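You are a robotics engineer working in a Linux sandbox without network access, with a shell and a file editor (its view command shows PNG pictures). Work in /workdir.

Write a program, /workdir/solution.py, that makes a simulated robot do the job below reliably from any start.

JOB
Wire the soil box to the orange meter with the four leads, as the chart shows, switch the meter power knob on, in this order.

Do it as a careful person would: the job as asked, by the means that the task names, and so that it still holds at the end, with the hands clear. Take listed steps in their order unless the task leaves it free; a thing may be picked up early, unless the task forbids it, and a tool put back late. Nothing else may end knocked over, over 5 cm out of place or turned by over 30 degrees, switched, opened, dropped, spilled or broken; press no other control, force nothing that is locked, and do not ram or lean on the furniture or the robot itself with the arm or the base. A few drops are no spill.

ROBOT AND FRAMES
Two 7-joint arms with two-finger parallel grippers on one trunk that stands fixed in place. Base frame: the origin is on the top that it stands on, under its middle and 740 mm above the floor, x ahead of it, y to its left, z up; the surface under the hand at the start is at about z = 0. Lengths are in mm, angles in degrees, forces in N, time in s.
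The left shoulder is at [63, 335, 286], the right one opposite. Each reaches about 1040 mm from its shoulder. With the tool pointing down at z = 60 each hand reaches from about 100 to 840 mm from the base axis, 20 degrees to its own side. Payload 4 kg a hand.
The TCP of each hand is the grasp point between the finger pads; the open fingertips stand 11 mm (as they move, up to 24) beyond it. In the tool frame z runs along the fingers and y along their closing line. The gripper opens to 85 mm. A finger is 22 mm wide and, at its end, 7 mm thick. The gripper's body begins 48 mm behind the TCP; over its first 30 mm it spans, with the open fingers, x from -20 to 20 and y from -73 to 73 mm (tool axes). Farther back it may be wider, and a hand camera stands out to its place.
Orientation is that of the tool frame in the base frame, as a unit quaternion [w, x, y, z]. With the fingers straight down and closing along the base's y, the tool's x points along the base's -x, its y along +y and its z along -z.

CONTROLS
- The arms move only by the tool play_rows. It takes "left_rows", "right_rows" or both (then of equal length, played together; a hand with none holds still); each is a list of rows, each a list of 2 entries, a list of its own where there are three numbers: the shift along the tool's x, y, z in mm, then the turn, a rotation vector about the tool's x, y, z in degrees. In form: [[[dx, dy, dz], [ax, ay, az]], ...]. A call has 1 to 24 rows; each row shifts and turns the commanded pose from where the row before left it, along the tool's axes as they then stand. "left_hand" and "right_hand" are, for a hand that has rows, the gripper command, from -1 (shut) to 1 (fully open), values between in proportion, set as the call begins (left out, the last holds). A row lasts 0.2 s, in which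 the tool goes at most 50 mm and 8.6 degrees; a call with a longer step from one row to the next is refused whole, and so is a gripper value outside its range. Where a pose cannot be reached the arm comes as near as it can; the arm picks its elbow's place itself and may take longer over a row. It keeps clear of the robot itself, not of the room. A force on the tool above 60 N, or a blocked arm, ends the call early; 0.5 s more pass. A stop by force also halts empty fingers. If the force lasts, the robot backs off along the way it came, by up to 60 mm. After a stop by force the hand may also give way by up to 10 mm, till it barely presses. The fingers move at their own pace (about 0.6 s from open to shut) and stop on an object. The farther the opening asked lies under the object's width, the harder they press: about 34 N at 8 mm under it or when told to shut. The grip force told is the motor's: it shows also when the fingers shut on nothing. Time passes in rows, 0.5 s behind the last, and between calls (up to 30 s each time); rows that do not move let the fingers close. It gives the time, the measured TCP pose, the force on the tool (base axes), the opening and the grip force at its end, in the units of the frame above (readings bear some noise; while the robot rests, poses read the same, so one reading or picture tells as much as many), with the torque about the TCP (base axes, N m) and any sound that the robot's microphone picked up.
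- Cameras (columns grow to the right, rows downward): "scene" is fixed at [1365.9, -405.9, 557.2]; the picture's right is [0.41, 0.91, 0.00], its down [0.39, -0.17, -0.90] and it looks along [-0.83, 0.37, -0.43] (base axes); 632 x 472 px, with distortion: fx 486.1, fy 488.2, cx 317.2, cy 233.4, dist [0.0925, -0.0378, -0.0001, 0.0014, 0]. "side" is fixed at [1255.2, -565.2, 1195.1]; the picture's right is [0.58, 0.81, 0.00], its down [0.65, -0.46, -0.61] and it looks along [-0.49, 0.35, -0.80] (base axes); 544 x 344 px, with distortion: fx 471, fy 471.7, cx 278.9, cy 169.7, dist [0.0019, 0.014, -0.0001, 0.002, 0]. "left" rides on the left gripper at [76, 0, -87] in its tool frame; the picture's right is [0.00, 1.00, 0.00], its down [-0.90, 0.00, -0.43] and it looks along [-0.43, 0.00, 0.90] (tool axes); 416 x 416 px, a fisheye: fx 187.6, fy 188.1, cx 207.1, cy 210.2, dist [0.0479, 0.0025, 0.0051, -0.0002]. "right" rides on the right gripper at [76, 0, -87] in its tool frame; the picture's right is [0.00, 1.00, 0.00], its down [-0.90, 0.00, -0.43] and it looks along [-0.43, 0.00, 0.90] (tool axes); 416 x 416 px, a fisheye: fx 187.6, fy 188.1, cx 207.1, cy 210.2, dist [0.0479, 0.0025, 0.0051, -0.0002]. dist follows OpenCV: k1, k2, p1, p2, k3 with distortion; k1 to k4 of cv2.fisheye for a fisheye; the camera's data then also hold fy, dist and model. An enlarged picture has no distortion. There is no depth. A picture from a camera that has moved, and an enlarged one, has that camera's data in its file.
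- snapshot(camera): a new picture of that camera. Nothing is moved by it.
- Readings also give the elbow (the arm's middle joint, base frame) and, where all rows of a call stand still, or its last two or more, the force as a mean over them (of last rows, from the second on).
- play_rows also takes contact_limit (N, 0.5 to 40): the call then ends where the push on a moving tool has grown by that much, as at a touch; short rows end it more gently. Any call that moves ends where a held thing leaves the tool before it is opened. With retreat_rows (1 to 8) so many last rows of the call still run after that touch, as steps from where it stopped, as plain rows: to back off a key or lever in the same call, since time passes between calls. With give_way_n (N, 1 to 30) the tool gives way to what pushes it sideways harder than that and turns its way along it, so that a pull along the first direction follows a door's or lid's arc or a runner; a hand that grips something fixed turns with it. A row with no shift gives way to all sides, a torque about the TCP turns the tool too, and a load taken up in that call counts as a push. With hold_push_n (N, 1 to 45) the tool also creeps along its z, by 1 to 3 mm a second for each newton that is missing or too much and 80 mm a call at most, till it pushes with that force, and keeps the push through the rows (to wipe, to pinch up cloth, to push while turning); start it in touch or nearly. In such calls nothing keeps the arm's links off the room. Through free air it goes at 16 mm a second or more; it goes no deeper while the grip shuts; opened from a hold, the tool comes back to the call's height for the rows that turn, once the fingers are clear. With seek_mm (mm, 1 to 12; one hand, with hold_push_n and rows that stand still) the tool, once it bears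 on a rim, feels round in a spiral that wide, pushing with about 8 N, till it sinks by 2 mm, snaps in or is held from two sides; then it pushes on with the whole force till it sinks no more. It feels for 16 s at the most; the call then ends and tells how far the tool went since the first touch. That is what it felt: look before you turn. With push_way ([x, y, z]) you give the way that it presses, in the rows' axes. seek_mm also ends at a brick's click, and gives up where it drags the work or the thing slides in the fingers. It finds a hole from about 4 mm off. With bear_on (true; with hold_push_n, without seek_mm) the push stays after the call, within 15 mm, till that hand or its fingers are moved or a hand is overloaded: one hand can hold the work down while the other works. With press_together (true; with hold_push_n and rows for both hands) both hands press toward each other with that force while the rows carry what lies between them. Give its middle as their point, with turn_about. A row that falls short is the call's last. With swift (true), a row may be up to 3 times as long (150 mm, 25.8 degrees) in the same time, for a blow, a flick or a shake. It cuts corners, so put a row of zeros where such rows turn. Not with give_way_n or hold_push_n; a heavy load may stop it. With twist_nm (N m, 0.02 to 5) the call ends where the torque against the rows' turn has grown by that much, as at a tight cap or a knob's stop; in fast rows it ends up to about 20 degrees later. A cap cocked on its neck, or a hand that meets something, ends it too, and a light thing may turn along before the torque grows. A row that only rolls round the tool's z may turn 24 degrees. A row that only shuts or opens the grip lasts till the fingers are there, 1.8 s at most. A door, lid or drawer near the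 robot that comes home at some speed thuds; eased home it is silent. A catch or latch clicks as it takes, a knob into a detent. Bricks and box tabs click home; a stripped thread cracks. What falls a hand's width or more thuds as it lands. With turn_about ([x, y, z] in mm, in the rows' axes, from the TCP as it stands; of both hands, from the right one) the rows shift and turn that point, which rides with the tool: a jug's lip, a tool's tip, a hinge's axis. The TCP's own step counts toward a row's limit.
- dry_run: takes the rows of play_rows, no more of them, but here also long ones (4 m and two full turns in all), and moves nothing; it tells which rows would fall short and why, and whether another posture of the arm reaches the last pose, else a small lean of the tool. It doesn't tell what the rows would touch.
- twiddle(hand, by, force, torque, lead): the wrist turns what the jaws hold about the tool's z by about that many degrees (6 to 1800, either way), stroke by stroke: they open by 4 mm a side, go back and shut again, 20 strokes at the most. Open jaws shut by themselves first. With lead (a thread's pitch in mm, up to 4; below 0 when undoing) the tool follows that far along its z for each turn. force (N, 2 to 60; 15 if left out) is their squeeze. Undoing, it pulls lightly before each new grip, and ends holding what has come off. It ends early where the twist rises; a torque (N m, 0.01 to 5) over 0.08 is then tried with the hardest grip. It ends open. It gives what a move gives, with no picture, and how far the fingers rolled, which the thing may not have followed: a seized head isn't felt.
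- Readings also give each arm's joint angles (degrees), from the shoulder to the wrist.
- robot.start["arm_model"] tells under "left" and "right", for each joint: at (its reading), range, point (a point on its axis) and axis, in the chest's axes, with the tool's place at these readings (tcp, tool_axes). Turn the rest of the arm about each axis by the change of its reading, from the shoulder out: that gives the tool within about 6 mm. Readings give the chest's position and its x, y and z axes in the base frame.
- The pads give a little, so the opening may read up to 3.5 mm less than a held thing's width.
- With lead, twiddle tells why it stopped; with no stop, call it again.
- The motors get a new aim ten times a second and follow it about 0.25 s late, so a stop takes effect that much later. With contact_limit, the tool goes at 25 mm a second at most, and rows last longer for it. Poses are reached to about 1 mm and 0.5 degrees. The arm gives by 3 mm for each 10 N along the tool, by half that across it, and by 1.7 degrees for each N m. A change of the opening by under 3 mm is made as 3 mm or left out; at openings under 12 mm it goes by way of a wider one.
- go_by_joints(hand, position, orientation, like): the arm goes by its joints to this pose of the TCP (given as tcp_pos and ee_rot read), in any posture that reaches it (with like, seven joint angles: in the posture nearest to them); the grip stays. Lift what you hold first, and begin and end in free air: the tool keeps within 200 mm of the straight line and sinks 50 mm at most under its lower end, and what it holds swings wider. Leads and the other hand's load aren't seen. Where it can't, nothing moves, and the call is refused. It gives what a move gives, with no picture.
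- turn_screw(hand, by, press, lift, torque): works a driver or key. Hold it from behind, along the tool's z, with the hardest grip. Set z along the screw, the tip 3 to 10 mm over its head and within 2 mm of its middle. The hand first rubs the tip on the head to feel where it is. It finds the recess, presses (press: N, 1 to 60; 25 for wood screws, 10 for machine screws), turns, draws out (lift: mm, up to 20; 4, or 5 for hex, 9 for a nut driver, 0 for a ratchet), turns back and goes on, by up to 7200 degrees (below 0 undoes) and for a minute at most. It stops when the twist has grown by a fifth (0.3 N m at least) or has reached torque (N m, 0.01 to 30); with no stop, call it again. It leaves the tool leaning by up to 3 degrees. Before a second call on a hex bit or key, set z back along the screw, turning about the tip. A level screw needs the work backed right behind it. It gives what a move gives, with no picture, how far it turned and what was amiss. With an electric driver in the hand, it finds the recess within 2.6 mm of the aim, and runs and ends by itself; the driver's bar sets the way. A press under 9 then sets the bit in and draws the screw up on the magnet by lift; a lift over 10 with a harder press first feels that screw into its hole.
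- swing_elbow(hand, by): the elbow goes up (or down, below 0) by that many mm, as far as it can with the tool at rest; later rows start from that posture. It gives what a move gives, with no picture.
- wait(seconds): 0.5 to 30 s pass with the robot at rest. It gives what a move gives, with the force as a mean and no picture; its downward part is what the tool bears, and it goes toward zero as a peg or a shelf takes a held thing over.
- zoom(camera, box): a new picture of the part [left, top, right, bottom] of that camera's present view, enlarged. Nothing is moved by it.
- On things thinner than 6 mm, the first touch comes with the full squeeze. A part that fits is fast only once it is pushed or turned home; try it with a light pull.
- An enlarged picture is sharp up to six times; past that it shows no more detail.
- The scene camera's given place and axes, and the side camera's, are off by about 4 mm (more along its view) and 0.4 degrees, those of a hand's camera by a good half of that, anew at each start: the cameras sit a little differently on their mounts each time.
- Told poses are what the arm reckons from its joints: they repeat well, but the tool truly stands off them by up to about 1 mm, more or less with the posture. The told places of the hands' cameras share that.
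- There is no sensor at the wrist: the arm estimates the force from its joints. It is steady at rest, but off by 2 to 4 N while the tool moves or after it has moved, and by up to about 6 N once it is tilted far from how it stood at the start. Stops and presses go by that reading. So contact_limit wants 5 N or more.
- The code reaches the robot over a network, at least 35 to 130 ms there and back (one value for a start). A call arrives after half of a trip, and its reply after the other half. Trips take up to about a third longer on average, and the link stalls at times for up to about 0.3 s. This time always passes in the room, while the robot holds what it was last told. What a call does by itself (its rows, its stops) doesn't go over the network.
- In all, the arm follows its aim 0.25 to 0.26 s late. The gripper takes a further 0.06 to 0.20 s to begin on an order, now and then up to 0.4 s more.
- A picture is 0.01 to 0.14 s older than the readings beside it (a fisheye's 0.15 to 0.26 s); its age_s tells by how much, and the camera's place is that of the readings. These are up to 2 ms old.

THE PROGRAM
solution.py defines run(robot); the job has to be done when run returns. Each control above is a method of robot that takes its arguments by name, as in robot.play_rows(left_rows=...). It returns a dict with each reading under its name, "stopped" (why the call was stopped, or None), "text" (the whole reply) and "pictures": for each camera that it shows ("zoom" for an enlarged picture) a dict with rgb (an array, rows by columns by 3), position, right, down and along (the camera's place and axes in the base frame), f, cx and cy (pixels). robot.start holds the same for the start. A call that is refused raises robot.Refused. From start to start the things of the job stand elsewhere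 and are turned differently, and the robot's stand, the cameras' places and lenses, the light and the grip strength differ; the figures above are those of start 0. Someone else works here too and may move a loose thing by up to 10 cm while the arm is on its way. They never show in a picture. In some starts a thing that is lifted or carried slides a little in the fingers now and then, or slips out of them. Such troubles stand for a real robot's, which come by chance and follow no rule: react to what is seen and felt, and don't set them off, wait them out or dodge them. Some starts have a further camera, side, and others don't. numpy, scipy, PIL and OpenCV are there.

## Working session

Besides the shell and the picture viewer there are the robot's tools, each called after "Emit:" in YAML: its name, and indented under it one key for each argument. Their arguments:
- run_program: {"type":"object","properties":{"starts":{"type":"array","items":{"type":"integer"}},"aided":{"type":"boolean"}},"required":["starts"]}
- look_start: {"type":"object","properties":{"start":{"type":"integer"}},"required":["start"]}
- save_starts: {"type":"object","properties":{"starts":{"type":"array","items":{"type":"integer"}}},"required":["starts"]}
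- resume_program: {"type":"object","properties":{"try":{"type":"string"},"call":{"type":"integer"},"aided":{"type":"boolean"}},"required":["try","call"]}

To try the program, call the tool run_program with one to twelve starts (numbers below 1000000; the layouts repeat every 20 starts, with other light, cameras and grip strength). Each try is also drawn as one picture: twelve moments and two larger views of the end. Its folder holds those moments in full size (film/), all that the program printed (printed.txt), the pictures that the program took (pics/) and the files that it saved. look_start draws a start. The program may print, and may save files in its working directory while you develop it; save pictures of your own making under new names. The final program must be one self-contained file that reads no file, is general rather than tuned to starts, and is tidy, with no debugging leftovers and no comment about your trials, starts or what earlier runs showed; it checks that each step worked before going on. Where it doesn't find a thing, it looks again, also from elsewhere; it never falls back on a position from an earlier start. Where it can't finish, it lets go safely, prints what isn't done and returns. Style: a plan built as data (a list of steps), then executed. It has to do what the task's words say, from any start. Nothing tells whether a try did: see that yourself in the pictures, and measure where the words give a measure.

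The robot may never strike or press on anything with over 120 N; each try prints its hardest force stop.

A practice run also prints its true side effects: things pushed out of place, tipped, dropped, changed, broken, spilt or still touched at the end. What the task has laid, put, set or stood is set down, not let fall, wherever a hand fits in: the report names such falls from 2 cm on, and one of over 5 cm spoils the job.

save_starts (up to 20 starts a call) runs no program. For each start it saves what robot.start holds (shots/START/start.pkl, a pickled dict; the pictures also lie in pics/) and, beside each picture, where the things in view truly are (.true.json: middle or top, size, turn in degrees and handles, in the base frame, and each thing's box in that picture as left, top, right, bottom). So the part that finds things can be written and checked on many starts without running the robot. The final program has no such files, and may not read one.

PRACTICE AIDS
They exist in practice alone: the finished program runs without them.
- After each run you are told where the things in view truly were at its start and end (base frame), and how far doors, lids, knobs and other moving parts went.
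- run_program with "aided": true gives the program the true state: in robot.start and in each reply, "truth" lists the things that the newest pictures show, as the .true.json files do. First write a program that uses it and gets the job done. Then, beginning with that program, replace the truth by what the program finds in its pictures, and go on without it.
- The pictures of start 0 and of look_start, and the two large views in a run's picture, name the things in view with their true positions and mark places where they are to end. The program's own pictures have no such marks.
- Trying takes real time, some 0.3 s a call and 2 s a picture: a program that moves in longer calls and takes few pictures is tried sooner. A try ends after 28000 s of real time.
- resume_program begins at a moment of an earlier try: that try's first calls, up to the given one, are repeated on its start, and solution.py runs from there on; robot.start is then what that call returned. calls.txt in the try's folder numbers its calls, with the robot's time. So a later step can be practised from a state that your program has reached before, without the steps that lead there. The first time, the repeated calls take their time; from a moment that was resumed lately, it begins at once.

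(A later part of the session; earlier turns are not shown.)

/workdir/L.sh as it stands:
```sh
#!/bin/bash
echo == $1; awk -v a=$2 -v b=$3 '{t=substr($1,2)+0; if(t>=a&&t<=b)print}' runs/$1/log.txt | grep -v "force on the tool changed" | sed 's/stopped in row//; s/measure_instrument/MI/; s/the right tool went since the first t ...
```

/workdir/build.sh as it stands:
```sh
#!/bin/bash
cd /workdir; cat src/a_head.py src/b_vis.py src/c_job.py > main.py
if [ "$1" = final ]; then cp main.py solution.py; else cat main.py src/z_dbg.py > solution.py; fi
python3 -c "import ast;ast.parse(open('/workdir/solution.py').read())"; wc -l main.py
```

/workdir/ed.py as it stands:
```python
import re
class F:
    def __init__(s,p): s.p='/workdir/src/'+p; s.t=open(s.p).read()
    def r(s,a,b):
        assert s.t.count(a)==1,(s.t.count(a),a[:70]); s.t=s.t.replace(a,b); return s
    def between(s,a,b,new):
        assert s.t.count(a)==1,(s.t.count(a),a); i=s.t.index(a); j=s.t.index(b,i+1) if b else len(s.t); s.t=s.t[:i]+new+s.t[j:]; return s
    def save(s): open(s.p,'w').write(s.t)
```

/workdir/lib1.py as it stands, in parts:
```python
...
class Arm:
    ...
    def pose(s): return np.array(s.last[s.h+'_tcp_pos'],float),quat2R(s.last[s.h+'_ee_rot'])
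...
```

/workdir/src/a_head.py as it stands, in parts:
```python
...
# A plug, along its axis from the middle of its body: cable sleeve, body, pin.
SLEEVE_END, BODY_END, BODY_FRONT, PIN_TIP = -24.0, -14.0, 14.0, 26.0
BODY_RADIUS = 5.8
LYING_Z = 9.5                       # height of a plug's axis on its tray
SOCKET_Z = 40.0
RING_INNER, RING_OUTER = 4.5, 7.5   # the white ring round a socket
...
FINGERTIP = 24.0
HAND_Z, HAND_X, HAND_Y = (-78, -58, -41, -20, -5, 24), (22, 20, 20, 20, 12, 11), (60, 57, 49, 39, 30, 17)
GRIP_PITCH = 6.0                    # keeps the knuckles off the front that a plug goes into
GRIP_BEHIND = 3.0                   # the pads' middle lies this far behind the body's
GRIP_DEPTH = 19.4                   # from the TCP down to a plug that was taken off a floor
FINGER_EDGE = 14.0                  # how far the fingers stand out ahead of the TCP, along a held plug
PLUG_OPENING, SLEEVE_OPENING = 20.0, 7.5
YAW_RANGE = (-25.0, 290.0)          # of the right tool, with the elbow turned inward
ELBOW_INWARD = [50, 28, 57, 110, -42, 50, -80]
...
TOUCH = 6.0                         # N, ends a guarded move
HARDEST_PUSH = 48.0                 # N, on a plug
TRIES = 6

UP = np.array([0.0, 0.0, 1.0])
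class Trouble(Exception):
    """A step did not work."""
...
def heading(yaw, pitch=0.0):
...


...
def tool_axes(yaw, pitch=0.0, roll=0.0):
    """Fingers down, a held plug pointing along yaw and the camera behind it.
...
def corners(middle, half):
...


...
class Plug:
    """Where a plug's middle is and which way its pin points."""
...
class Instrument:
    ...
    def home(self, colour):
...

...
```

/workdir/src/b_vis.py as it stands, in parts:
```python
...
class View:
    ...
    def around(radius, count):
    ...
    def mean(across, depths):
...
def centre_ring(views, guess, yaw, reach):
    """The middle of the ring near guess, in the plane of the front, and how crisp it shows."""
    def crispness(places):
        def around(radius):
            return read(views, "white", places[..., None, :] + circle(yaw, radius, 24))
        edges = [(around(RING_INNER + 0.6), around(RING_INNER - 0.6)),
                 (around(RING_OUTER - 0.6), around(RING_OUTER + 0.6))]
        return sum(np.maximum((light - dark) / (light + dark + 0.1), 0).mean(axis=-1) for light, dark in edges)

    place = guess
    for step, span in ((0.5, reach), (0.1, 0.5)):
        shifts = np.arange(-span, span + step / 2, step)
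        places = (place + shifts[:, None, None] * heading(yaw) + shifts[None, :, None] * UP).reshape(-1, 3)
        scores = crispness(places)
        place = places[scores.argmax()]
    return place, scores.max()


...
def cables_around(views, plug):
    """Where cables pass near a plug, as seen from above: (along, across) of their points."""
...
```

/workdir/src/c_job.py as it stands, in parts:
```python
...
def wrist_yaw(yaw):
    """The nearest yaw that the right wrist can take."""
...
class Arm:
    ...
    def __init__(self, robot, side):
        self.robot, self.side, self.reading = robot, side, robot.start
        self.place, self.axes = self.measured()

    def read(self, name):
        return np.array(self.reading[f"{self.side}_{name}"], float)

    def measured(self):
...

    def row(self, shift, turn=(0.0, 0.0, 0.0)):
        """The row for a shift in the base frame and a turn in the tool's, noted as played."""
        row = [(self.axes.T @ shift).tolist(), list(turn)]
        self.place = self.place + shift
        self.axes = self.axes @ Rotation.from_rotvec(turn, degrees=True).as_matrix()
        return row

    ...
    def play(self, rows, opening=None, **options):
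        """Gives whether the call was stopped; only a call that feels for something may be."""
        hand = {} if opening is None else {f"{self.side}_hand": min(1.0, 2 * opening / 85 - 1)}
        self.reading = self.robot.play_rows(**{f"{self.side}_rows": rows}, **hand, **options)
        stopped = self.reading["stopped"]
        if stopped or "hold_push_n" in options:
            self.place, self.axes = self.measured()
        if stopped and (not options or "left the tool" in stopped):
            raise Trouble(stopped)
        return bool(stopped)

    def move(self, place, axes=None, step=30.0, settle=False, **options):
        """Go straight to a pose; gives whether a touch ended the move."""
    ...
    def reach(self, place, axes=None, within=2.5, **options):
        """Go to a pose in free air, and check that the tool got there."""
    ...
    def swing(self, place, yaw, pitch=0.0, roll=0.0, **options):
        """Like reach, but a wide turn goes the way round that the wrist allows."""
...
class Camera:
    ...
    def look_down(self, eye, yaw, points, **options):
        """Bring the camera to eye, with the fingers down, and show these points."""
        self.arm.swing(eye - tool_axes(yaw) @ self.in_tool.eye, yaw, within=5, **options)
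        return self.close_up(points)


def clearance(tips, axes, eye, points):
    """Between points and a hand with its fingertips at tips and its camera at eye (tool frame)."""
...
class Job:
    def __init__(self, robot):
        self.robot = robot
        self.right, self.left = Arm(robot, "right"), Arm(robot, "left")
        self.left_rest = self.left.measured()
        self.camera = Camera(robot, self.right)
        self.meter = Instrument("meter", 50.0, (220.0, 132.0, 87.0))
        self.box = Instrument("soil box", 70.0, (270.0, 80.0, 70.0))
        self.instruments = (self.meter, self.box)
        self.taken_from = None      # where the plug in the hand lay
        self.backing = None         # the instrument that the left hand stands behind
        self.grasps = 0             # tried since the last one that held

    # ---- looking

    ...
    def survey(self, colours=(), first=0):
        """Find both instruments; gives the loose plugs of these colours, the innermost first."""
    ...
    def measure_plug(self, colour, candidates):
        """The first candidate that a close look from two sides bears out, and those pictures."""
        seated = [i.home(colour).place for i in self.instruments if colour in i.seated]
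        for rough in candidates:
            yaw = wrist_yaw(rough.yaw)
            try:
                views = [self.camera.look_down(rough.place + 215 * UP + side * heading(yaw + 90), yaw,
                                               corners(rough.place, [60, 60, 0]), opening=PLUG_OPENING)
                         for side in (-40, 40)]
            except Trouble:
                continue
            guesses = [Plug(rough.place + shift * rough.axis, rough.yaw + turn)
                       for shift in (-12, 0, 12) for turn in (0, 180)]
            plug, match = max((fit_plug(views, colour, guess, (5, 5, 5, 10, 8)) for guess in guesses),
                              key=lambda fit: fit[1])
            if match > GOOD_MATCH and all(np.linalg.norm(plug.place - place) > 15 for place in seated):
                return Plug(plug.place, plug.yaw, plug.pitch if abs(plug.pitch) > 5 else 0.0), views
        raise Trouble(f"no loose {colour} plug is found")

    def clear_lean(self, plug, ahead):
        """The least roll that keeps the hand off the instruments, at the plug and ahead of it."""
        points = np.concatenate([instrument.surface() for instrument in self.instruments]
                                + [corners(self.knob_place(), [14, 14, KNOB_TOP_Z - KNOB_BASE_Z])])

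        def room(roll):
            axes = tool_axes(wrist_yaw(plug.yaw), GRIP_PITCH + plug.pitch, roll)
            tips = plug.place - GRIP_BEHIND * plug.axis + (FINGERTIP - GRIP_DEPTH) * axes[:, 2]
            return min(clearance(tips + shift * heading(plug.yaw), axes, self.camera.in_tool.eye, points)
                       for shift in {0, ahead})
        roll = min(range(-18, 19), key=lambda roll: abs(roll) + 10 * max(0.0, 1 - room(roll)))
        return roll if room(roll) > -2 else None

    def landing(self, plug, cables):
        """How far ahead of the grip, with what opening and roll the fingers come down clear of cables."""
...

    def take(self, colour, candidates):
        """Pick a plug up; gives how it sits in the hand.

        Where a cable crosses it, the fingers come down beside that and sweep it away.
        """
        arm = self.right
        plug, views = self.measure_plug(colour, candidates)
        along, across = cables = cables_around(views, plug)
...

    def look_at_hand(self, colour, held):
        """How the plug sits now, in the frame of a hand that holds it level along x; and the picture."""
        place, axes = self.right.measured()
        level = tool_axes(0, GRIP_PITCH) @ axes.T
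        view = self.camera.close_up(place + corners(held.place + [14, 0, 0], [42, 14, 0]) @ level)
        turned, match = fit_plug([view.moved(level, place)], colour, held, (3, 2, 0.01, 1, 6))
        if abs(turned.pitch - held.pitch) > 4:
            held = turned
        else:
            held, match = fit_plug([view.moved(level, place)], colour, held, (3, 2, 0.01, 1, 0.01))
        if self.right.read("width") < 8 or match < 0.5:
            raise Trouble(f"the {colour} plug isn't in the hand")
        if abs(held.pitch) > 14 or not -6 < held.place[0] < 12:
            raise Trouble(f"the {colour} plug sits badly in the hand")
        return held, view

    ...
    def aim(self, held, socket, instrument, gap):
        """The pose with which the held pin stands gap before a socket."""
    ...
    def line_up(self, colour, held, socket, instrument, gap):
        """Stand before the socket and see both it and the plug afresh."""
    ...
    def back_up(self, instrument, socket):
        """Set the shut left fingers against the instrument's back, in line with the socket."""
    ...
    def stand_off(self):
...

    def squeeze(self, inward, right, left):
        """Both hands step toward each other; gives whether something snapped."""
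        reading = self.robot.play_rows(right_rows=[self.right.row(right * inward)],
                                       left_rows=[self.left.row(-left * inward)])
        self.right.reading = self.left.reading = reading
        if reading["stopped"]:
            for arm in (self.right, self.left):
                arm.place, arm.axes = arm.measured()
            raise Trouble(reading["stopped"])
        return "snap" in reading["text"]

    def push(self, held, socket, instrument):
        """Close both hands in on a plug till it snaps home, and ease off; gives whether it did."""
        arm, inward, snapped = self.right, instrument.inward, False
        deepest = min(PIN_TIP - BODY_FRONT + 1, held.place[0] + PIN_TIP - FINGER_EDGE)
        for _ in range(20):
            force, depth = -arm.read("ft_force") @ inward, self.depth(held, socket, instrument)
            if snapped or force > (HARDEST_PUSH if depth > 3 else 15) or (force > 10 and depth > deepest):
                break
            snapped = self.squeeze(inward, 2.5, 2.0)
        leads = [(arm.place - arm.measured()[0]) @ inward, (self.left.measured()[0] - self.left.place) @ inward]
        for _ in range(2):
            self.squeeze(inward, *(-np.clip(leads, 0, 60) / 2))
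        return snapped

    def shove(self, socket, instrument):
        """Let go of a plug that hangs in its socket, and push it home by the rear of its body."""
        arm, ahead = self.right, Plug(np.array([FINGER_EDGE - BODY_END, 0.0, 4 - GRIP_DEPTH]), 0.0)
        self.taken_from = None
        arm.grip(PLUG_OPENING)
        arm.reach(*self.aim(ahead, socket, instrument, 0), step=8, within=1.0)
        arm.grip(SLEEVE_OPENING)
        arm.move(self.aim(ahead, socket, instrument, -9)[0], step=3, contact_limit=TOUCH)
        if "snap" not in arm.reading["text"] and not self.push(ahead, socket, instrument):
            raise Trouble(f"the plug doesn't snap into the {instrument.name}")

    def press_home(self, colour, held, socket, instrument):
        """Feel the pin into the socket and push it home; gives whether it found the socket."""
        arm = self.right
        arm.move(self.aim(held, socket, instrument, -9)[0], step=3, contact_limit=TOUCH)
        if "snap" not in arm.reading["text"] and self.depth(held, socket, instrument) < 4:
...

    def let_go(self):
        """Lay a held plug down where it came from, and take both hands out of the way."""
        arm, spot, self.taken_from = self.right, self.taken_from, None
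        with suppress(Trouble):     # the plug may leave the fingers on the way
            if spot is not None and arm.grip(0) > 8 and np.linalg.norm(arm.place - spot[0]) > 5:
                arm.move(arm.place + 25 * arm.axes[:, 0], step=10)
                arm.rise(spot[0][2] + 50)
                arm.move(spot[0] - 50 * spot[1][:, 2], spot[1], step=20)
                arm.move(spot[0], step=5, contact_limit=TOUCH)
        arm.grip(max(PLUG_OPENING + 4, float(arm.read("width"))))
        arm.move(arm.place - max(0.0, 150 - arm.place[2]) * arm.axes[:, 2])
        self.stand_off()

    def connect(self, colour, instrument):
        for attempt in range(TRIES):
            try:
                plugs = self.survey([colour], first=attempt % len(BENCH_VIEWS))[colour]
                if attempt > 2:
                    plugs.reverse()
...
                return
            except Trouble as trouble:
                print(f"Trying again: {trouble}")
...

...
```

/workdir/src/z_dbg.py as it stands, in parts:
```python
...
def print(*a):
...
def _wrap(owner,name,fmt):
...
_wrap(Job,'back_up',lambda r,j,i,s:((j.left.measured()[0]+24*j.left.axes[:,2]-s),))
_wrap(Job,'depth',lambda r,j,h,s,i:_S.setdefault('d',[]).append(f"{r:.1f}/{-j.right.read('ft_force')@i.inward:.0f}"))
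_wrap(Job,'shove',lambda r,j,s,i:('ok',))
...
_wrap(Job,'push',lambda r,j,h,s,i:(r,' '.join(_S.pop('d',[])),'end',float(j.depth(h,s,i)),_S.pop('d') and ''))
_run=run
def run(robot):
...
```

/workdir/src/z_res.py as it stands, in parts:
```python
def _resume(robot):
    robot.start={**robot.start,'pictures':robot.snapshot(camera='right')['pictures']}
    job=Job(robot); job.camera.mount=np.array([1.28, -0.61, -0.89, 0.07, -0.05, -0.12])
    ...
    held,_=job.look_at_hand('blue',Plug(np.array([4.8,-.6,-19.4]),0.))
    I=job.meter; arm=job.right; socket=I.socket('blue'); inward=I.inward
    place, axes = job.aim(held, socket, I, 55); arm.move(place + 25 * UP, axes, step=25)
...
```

View /tmp/a.png

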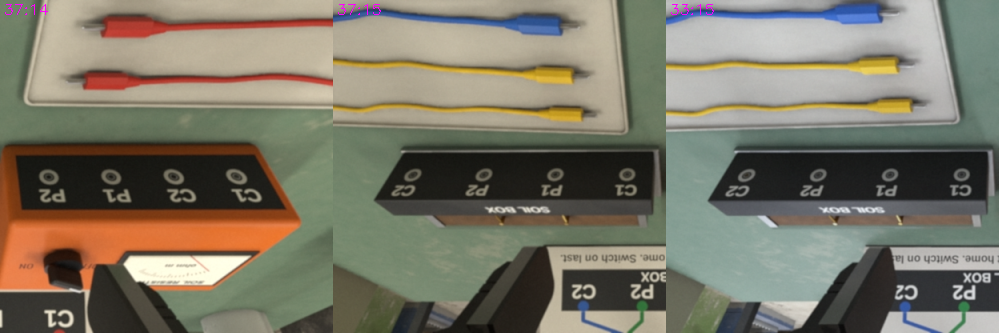

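```bash
cd /workdir; cp -r src src_v14; cat > e1.py <<'E'
from ed import F
h=F('a_head.py')
h.r('-24.0, -14.0, 14.0, 26.0','-24.0, -14.0, 14.0, 27.0')
h.r('''YAW_RANGE = (''','''WRIST_TO_TCP, ARM_LENGTH = 310.0, 722.0             # the latter from the shoulder to the wrist
YAW_RANGE = (''')
h.r('''HARDEST_PUSH = 48.0                 # N, on a plug
''','''FEELING_PUSH, ENTERING_PUSH, HARDEST_PUSH = 8.0, 16.0, 48.0         # N, on a plug
ENTERED = 3.5                       # a pin that gets this deep has found its socket
''')
h.save()
v=F('b_vis.py')
v.between('''        edges = [(around(RING_INNER + 0.6)''','''    place = guess
''','''        edges = [(around(radius + step), around(radius - step))
                 for radius, side in ((RING_INNER, 1), (RING_OUTER, -1)) for step in (0.6 * side, 1.2 * side)]
        return sum(np.maximum((light - dark) / (light + dark + 0.1), 0).mean(axis=-1) for light, dark in edges) / 2

''').save()
f=F('c_job.py')
f.r('''        self.place, self.axes = self.measured()

    def read(''','''        self.place, self.axes = self.measured()
        self.shoulder = np.add(robot.start["chest position"], robot.start["arm_model"][side]["point"][1])

    def read(''')
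f.r('''    def row(self, shift''','''    def spare_reach(self, place, axes):
        """How much farther the arm could stretch with the tool at this pose."""
        return ARM_LENGTH - np.linalg.norm(place - WRIST_TO_TCP * axes[:, 2] - self.shoulder)

    def row(self, shift''')
f.r('''        if stopped or "hold_push_n" in options:
''','''        if stopped:
''')
f.r('''        """Bring the camera to eye, with the fingers down, and show these points."""
        self.arm.swing(eye - tool_axes(yaw) @ self.in_tool.eye, yaw, within=5, **options)
''','''        """Bring the camera as near to eye as it reaches, with the fingers down, and show these points."""
        axes = tool_axes(yaw)
        place = eye - axes @ self.in_tool.eye
        place[0] -= 1.2 * max(0.0, -self.arm.spare_reach(place, axes))
        self.arm.swing(place, yaw, within=5, **options)
''')
f.r('''        self.grasps = 0             # tried since the last one that held
''','''        self.grasps = 0             # tried since the last one that held
        self.snapped = False        # whether the plug at hand has been heard to go home
''')
f.r('''            try:
                views = [self.camera.look_down(rough.place + 215 * UP + side * heading(yaw + 90), yaw,
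                                               corners(rough.place, [60, 60, 0]), opening=PLUG_OPENING)
                         for side in (-40, 40)]
            except Trouble:
                continue
''','''            above = rough.place + 215 * UP
            above[0] -= max(0.0, 50 - self.right.spare_reach(above - tool_axes(yaw) @ self.camera.in_tool.eye,
                                                             tool_axes(yaw)))
            views = [self.camera.look_down(above + side * heading(yaw + 90), yaw,
                                           corners(rough.place, [60, 60, 0]), opening=PLUG_OPENING)
                     for side in (-40, 40)]
''')
f.r('''        """Bring the camera as near to eye as it reaches, with the fingers down, and show these points."""
        axes = tool_axes(yaw)
        place = eye - axes @ self.in_tool.eye
        place[0] -= 1.2 * max(0.0, -self.arm.spare_reach(place, axes))
        self.arm.swing(place, yaw, within=5, **options)
''','''        """Bring the camera to eye, with the fingers down, and show these points."""
        self.arm.swing(eye - tool_axes(yaw) @ self.in_tool.eye, yaw, within=5, **options)
''')
f.r('plug.pitch if abs(plug.pitch) > 5 else 0.0','plug.pitch if abs(plug.pitch) > 9 else 0.0')
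f.r('"""The least roll that keeps the hand off the instruments, at the plug and ahead of it."""','"""The least roll that keeps the hand in reach and off the instruments, at the plug and ahead of it."""')
f.r('''            return min(clearance(tips + shift * heading(plug.yaw), axes, self.camera.in_tool.eye, points)
                       for shift in {0, ahead})
''','''            spots = [tips + shift * heading(plug.yaw) for shift in {0, ahead}]
            return min(min(clearance(spot, axes, self.camera.in_tool.eye, points),
                           self.right.spare_reach(spot - 70 * axes[:, 2], axes)) for spot in spots)
''')
f.between('    def take(self, colour, candidates):','    def look_at_hand(','''    def take(self, colour, plug, views):
        """Pick a plug up; gives how it sits in the hand.

        The fingers feel for the floor that it lies on. Where a cable crosses it, they come
        down beside that and sweep it away.
        """
        arm = self.right
        if plug.place[2] < LYING_Z + 7:
            plug.place[2] = LYING_Z
        along, across = cables = cables_around(views, plug)
        ahead, opening, roll = self.landing(plug, cables)
        self.grasps += 1
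        angles = wrist_yaw(plug.yaw), GRIP_PITCH + plug.pitch, roll
        wide = PLUG_OPENING + 28 * abs(np.sin(np.radians(angles[0] - plug.yaw)))
        down, forward = tool_axes(*angles)[:, 2], heading(plug.yaw)
        grip = plug.place - GRIP_BEHIND * plug.axis - GRIP_DEPTH * down

        arm.swing(grip + ahead * forward - 70 * down, *angles, opening=opening and wide)
        arm.reach(grip + ahead * forward - 18 * down, within=1.0)
        if ahead:
            if arm.move(grip + ahead * forward + 4 * down, step=3, contact_limit=TOUCH):
                arm.move(arm.place + 1.5 * UP)
            arm.grip(wide)
            arm.move(grip + (arm.place - grip) @ down * down, step=6)
        if arm.move(grip + 9 * down, step=3, contact_limit=TOUCH):
            arm.move(arm.place + 0.6 * UP)
        width = arm.grip(0)
        place, axes = self.taken_from = arm.measured()
        held = Plug(tool_axes(0, GRIP_PITCH) @ axes.T @ (plug.place - place), 0.0)
        if held.place[2] < -FINGERTIP or not 10.5 < width < 13.5:
            raise Trouble(f"the fingers don't get round the {colour} plug")
        if plug.place[2] == LYING_Z:
            held.place[2] = -GRIP_DEPTH - HAND_Y[-1] * abs(np.sin(np.radians(roll)))

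        over_pin = along[(along > max(ahead - GRIP_BEHIND, BODY_END)) & (along < PIN_TIP + 4) & (across < 10)]
        if len(over_pin) > 10:      # draw it out from under the cable
            arm.move(arm.place + 2 * UP - (PIN_TIP + 6 - over_pin.min()) * forward, step=8)
        arm.move(arm.place - 50 * down, step=15, settle=True)
        held, _ = self.look_at_hand(colour, held)
        self.grasps = 0
        return held

''')
f.r('if abs(turned.pitch - held.pitch) > 4:','if abs(turned.pitch - held.pitch) > 9:')
f.r('abs(held.pitch) > 14 or not -6 < held.place[0] < 12:','abs(held.pitch) > 20 or not -6 < held.place[0] < 14:')
f.between('    def squeeze(','    def let_go(','''    def squeeze(self, inward, right, left):
        """Both hands step toward each other, listening for the snap; gives whether they could."""
        reading = self.robot.play_rows(right_rows=[self.right.row(right * inward)],
                                       left_rows=[self.left.row(-left * inward)])
        self.snapped |= "snap" in reading["text"]
        for arm in (self.right, self.left):
            arm.reading = reading
            if reading["stopped"]:
                arm.place, arm.axes = arm.measured()
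        return not reading["stopped"]

    def push(self, held, socket, instrument, hardest):
        """Close both hands in till the plug snaps, bears that hard or slides, and ease off.

        Gives how deep the pin got. Only a pin that has entered is pushed hard.
        """
        arm, inward = self.right, instrument.inward
        for _ in range(24):
            free = self.squeeze(inward, 2.5, 1.8)
            force, depth = -arm.read("ft_force") @ inward, self.depth(held, socket, instrument)
            limit = hardest if depth > ENTERED else min(hardest, ENTERING_PUSH)
            if self.snapped or not free or force > limit or depth > held.place[0] + PIN_TIP - FINGER_EDGE:
                break
        leads = [(arm.place - arm.measured()[0]) @ inward, (self.left.measured()[0] - self.left.place) @ inward]
        for _ in range(2):
            self.squeeze(inward, *(-np.clip(leads, 0, 60) / 2))
        return depth

    def feel_front(self, held, socket, instrument):
        """Touch the front beside the socket, which tells how far along the camera's line of sight the plug is."""
        beside = socket + RING_OUTER * heading(instrument.yaw)
        self.right.reach(*self.aim(held, beside, instrument, 6), within=1.0)
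        miss = self.push(held, socket, instrument, FEELING_PUSH)
        self.right.move(self.right.place - 5 * instrument.inward)
        if abs(miss) > 10:
            raise Trouble(f"the pin doesn't touch the {instrument.name} where it should")
        sight = held.place - tool_axes(0, GRIP_PITCH) @ self.camera.in_tool.eye
        return Plug(held.place - miss * sight / sight[0], held.yaw, held.pitch)

    def shove(self, socket, instrument):
        """Let go of a plug that is partly in, and push it home by the rear of its body."""
        arm, ahead = self.right, Plug(np.array([FINGER_EDGE - BODY_END, 0.0, -GRIP_DEPTH]), 0.0)
        place, axes = arm.measured()
        socket = socket + (place - socket) @ axes[:, 1] * axes[:, 1]
        arm.grip(PLUG_OPENING)
        arm.reach(*self.aim(ahead, socket, instrument, -1), step=8, within=1.0)
        arm.grip(SLEEVE_OPENING)
        self.push(ahead, socket, instrument, HARDEST_PUSH)

    def finish(self, colour, socket, instrument):
        """See a plug that has entered home, and take the hands off."""
        arm, self.taken_from = self.right, None
        if not self.snapped:
            self.shove(socket, instrument)
        if not self.snapped:
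            raise Trouble(f"the {colour} plug doesn't snap into the {instrument.name}")
        instrument.seated.add(colour)
        arm.grip(PLUG_OPENING + 4)
        arm.move(arm.place - 75 * arm.axes[:, 2])
        self.stand_off()

    def plug_in(self, colour, held, instrument):
        arm, socket = self.right, instrument.socket(colour)
        place, axes = self.aim(held, socket, instrument, 55)
        arm.move(place + 25 * UP, axes, step=25)
        held, socket = self.line_up(colour, held, socket, instrument, 16)
        self.back_up(instrument, socket)
        held, socket = self.line_up(colour, held, socket, instrument, 9)
        held = self.feel_front(held, socket, instrument)
        for aside, up in ((0, 0), (0, 3), (0, -3), (3, 0), (-3, 0)):
            held, socket = self.line_up(colour, held, socket, instrument, 5)
            arm.reach(*self.aim(held, socket + aside * heading(instrument.yaw) + up * UP, instrument, 2), within=1.0)
            if self.push(held, socket, instrument, HARDEST_PUSH) > ENTERED:
                self.finish(colour, socket, instrument)
                return
            arm.move(arm.place - 6 * instrument.inward)
        raise Trouble(f"the {colour} plug doesn't enter the {instrument.name}")

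    def push_in(self, colour, plug, instrument):
        """Take hold of a plug that hangs in its socket, and push it home."""
        arm, held = self.right, Plug(np.array([GRIP_BEHIND + 2, 0.0, 4 - GRIP_DEPTH]), 0.0)
        socket = np.array([*plug.place[:2], SOCKET_Z]) + (PIN_TIP - ENTERED - 1) * instrument.inward
        place, axes = self.aim(held, socket, instrument, -ENTERED - 1)
        arm.reach(place - 70 * axes[:, 2], axes, opening=PLUG_OPENING)
        arm.move(place - 20 * axes[:, 2])
        if arm.move(place, step=4, contact_limit=TOUCH):
            raise Trouble(f"the fingers don't get round the {colour} plug")
        self.back_up(instrument, socket)
        arm.grip(0)
        self.push(held, socket, instrument, HARDEST_PUSH)
        self.finish(colour, socket, instrument)

''')
f.r('''                self.plug_in(colour, self.take(colour, plugs), instrument)
''','''                plug, views = self.measure_plug(colour, plugs)
                self.snapped = False
                if np.linalg.norm(plug.place - instrument.home(colour).place) < 15:
                    self.push_in(colour, plug, instrument)
                else:
                    self.plug_in(colour, self.take(colour, plug, views), instrument)
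''')
f.save()
g=F('z_dbg.py')
g.between("_wrap(Job,'depth'","_run=run",'''def _pitch(j,i):
    a=j.right.measured()[1]; return np.degrees(np.arcsin(a[:,2]@i.inward))
_wrap(Job,'depth',lambda r,j,h,s,i:_S.setdefault('d',[]).append(f"{r:.1f}/{-j.right.read('ft_force')@i.inward:.0f}") or _S.update(pitch=_pitch(j,i),f=j.right.read('ft_force')))
_wrap(Job,'shove',lambda r,j,s,i:(j.snapped,))
_wrap(Arm,'grip',lambda r,a,o:(o,r,a.read('gripper_force'),a.measured()[0]) if o in(0,SLEEVE_OPENING) else None)
_wrap(Job,'push',lambda r,j,h,s,i,f:(f,j.snapped,' '.join(_S.pop('d',[])[-14:]),'pitch',_S['pitch'],_S['f']))
''')
g.save()
s=open('src/z_res.py').read()
a=s.index("    I=job.meter;")
s=s[:a].replace("robot.start={**robot.start,","import pickle; robot.start={'chest position':[0,0,286],'arm_model':{k:{'point':[0,[62,y,0]]} for k,y in (('left',335),('right',-335))},**robot.start,")+'''    pu=job.push; n=[0]
    def push(h,s,i,f):
        n[0]+=1
        return pu(h,s,i,min(f,14) if n[0] in (2,3,4) else f)
    job.push=push
    try: job.plug_in('blue',held,job.meter)
    except Trouble as t:
        print(t); job.let_go(); job.connect('blue',job.meter)
    job.survey()
_run=_resume
'''
open('src/z_res.py','w').write(s)
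E
python3 e1.py && ./build.sh; cat src/z_res.py >> solution.py
```

```text
1061 main.py
```

Emit:
resume_program:
  try: "011_start32"
  call: 235
  aided: true

```text
start 32: the program ran to its end; ended at 393 s after 93 calls; force stops 0; side effects: none; picture: runs/016_start32/film.png
truly, at the start (base frame, mm): red lead middle [300.0, -203.0, 6.0]; red plug middle [461.0, -231.0, 10.0], turned -93.0 degrees; red plug middle [464.0, -192.0, 10.0], turned -93.0 degrees; yellow lead middle [815.0, -207.0, 6.0]; yellow plug middle [651.0, -219.0, 10.0], turned 87.0 degrees; yellow plug middle [653.0, -179.0, 10.0], turned 87.0 degrees; green lead middle [295.0, -282.0, 6.0]; green plug middle [457.0, -311.0, 10.0], turned -93.0 degrees; green plug middle [459.0, -271.0, 10.0], turned -93.0 degrees; blue lead middle [810.0, -287.0, 6.0]; blue plug middle [647.0, -299.0, 10.0], turned 87.0 degrees; blue plug middle [649.0, -259.0, 10.0], turned 87.0 degrees; meter power knob middle [470.0, -78.0, 97.0], turned to 0.0 degrees (shut 0.0, open 120.0); wiring chart middle [561.0, 204.0, 133.0], turned 2.0 degrees; resistivity meter middle [410.0, -65.0, 44.0], turned 0.0 degrees; left lead tray middle [327.0, -244.0, 4.0], turned -3.0 degrees
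truly, at the end (base frame, mm): red lead middle [472.0, -285.0, 16.0]; red plug middle [603.0, -140.0, 40.0], turned -1.0 degrees; red plug middle [335.0, -142.0, 40.0], turned 0.0 degrees; yellow lead middle [787.0, -233.0, 11.0]; yellow plug middle [638.0, -216.0, 10.0], turned 71.0 degrees; yellow plug middle [674.0, -139.0, 40.0], turned 0.0 degrees; green lead middle [351.0, -254.0, 11.0]; green plug middle [468.0, -314.0, 10.0], turned -79.0 degrees; green plug middle [484.0, -142.0, 40.0], turned -1.0 degrees; blue lead middle [598.0, -247.0, 19.0]; blue plug middle [385.0, -142.0, 40.0], turned 1.0 degrees; blue plug middle [813.0, -140.0, 40.0], turned -1.0 degrees; meter power knob middle [470.0, -78.0, 97.0], turned to 0.0 degrees (shut 0.0, open 120.0); resistivity meter middle [410.0, -65.0, 44.0], turned 0.0 degrees; wiring chart middle [561.0, 204.0, 133.0], turned 2.0 degrees; soil box middle [709.0, -85.0, 35.0], turned 0.0 degrees
truly, parts that move: meter power knob turns from 0 (shut) to 120 (open) degrees: 0 at the start, 0 to 0 on the way, 0 at the end
[342] the blue plug doesn't snap into the meter
end 393.0 real 197
```

```bash
cd /workdir; ./L.sh 016_start32 0 999
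```

```text
== 016_start32
[0s c2 p2] look_at_hand P[5. -0.5 -19.4] y0.1 p-0.0 0.85 11.8
[308s c5 p3] look_at_hand P[5.4 0.6 -19.4] y0.2 p-0.0 0.86 11.8
[308s c5 p3] line_up [-1. 2.2 0. ] 1.03 TRUE [385.0, -173.0, 39.0] y90.0 t90
[314s c8 p3] back_up [0.5 140.5 0.2]
[316s c10 p4] look_at_hand P[5.4 0.5 -19.4] y0.5 p-0.0 0.82 11.8
[316s c10 p4] line_up [-0. -0.1 0. ] 1.02 TRUE [385.0, -164.0, 39.0] y90.0 t90
[322s c17 p4] push 8.00 False -4.1/1 -0.7/1 -0.7/6 -0.7/8 pitch 5.27 [-0.7 -8.1 3. ]
[323s c20 p5] look_at_hand P[6.3 0.4 -20.1] y0.7 p0.0 0.82 11.8
[323s c20 p5] line_up [0.3 0.1 0. ] 0.98 TRUE [385.0, -161.0, 40.0] y90.0 t90
[333s c31 p5] push 14 False 0.8/-0 2.6/1 3.5/5 4.6/8 7.2/7 7.9/10 8.4/14 8.9/16 pitch 5.03 [-4.2 -16. 7. ]
[336s c34 p5] grip 7.50 7.00 0.2 [384.4 -183.5 59. ]
[342s c42 p5] push 14 False 3.2/-1 5.3/1 7.2/4 8.4/5 8.5/9 8.6/14 pitch 4.94 [0.5 -14.4 2.3]
[342s c42 p5] shove False
[342s c42 p5] >> the blue plug doesn't snap into the meter
[350s c50 p8] MI meter [408.9 -130.6] -0.02 True 2 ['m0.89', 'r0.81', 'm0.87', 'r0.60']
[350s c51 p9] MI soil box [707.9 -126.8] 0.11 True 3 ['m0.81', 'm0.78', 'r0.70', 'm0.86']
[350s c51 p9] survey {'blue': [P[384.2 -147.5 40. ] y89.3 p0.0]}
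[355s c55 p11] measure_plug blue P[384.1 -147.9 40.2] y90.3 p0.0 TRUE [385.0, -147.0, 40.0] y90.0 t91
[366s c61 p11] back_up [-0.4 136.4 0.1]
[367s c62 p11] grip 0 11.50 34.6 [384.3 -153.1 54.3]
[371s c67 p11] push 14 False 4.2/4 4.2/9 4.2/15 pitch 5.11 [0.6 -15. 5.3]
[376s c71 p11] grip 7.50 7.80 1.5 [384.4 -179.9 59.3]
[384s c82 p11] ! ['heard: snap']
[386s c84 p11] push 48.00 True 1.2/2 3.0/4 4.6/6 4.7/10 4.7/15 4.8/19 5.2/24 5.4/26 5.9/31 6.0/35 9.8/32 pitch 3.97 [-1.3 -32.3 4.2]
[386s c84 p11] shove True
[393s c92 p14] MI meter [408.9 -130.8] -0.08 True 3 ['m0.88', 'r0.80', 'm0.87', 'm0.88']
[393s c93 p15] MI soil box [707.6 -127.1] 0.09 True 3 ['m0.82', 'm0.79', 'r0.70', 'm0.86']
[393s c93 p15] survey {}
```

```bash
cd /workdir; cat > e1.py <<'E'
from ed import F
F('c_job.py').r('(PIN_TIP - ENTERED - 1) * instrument.inward','(PIN_TIP - 2 * ENTERED) * instrument.inward').r('instrument, -ENTERED - 1)','instrument, -2 * ENTERED)').save()
E
python3 e1.py; ./build.sh
```

```text
1061 main.py
```

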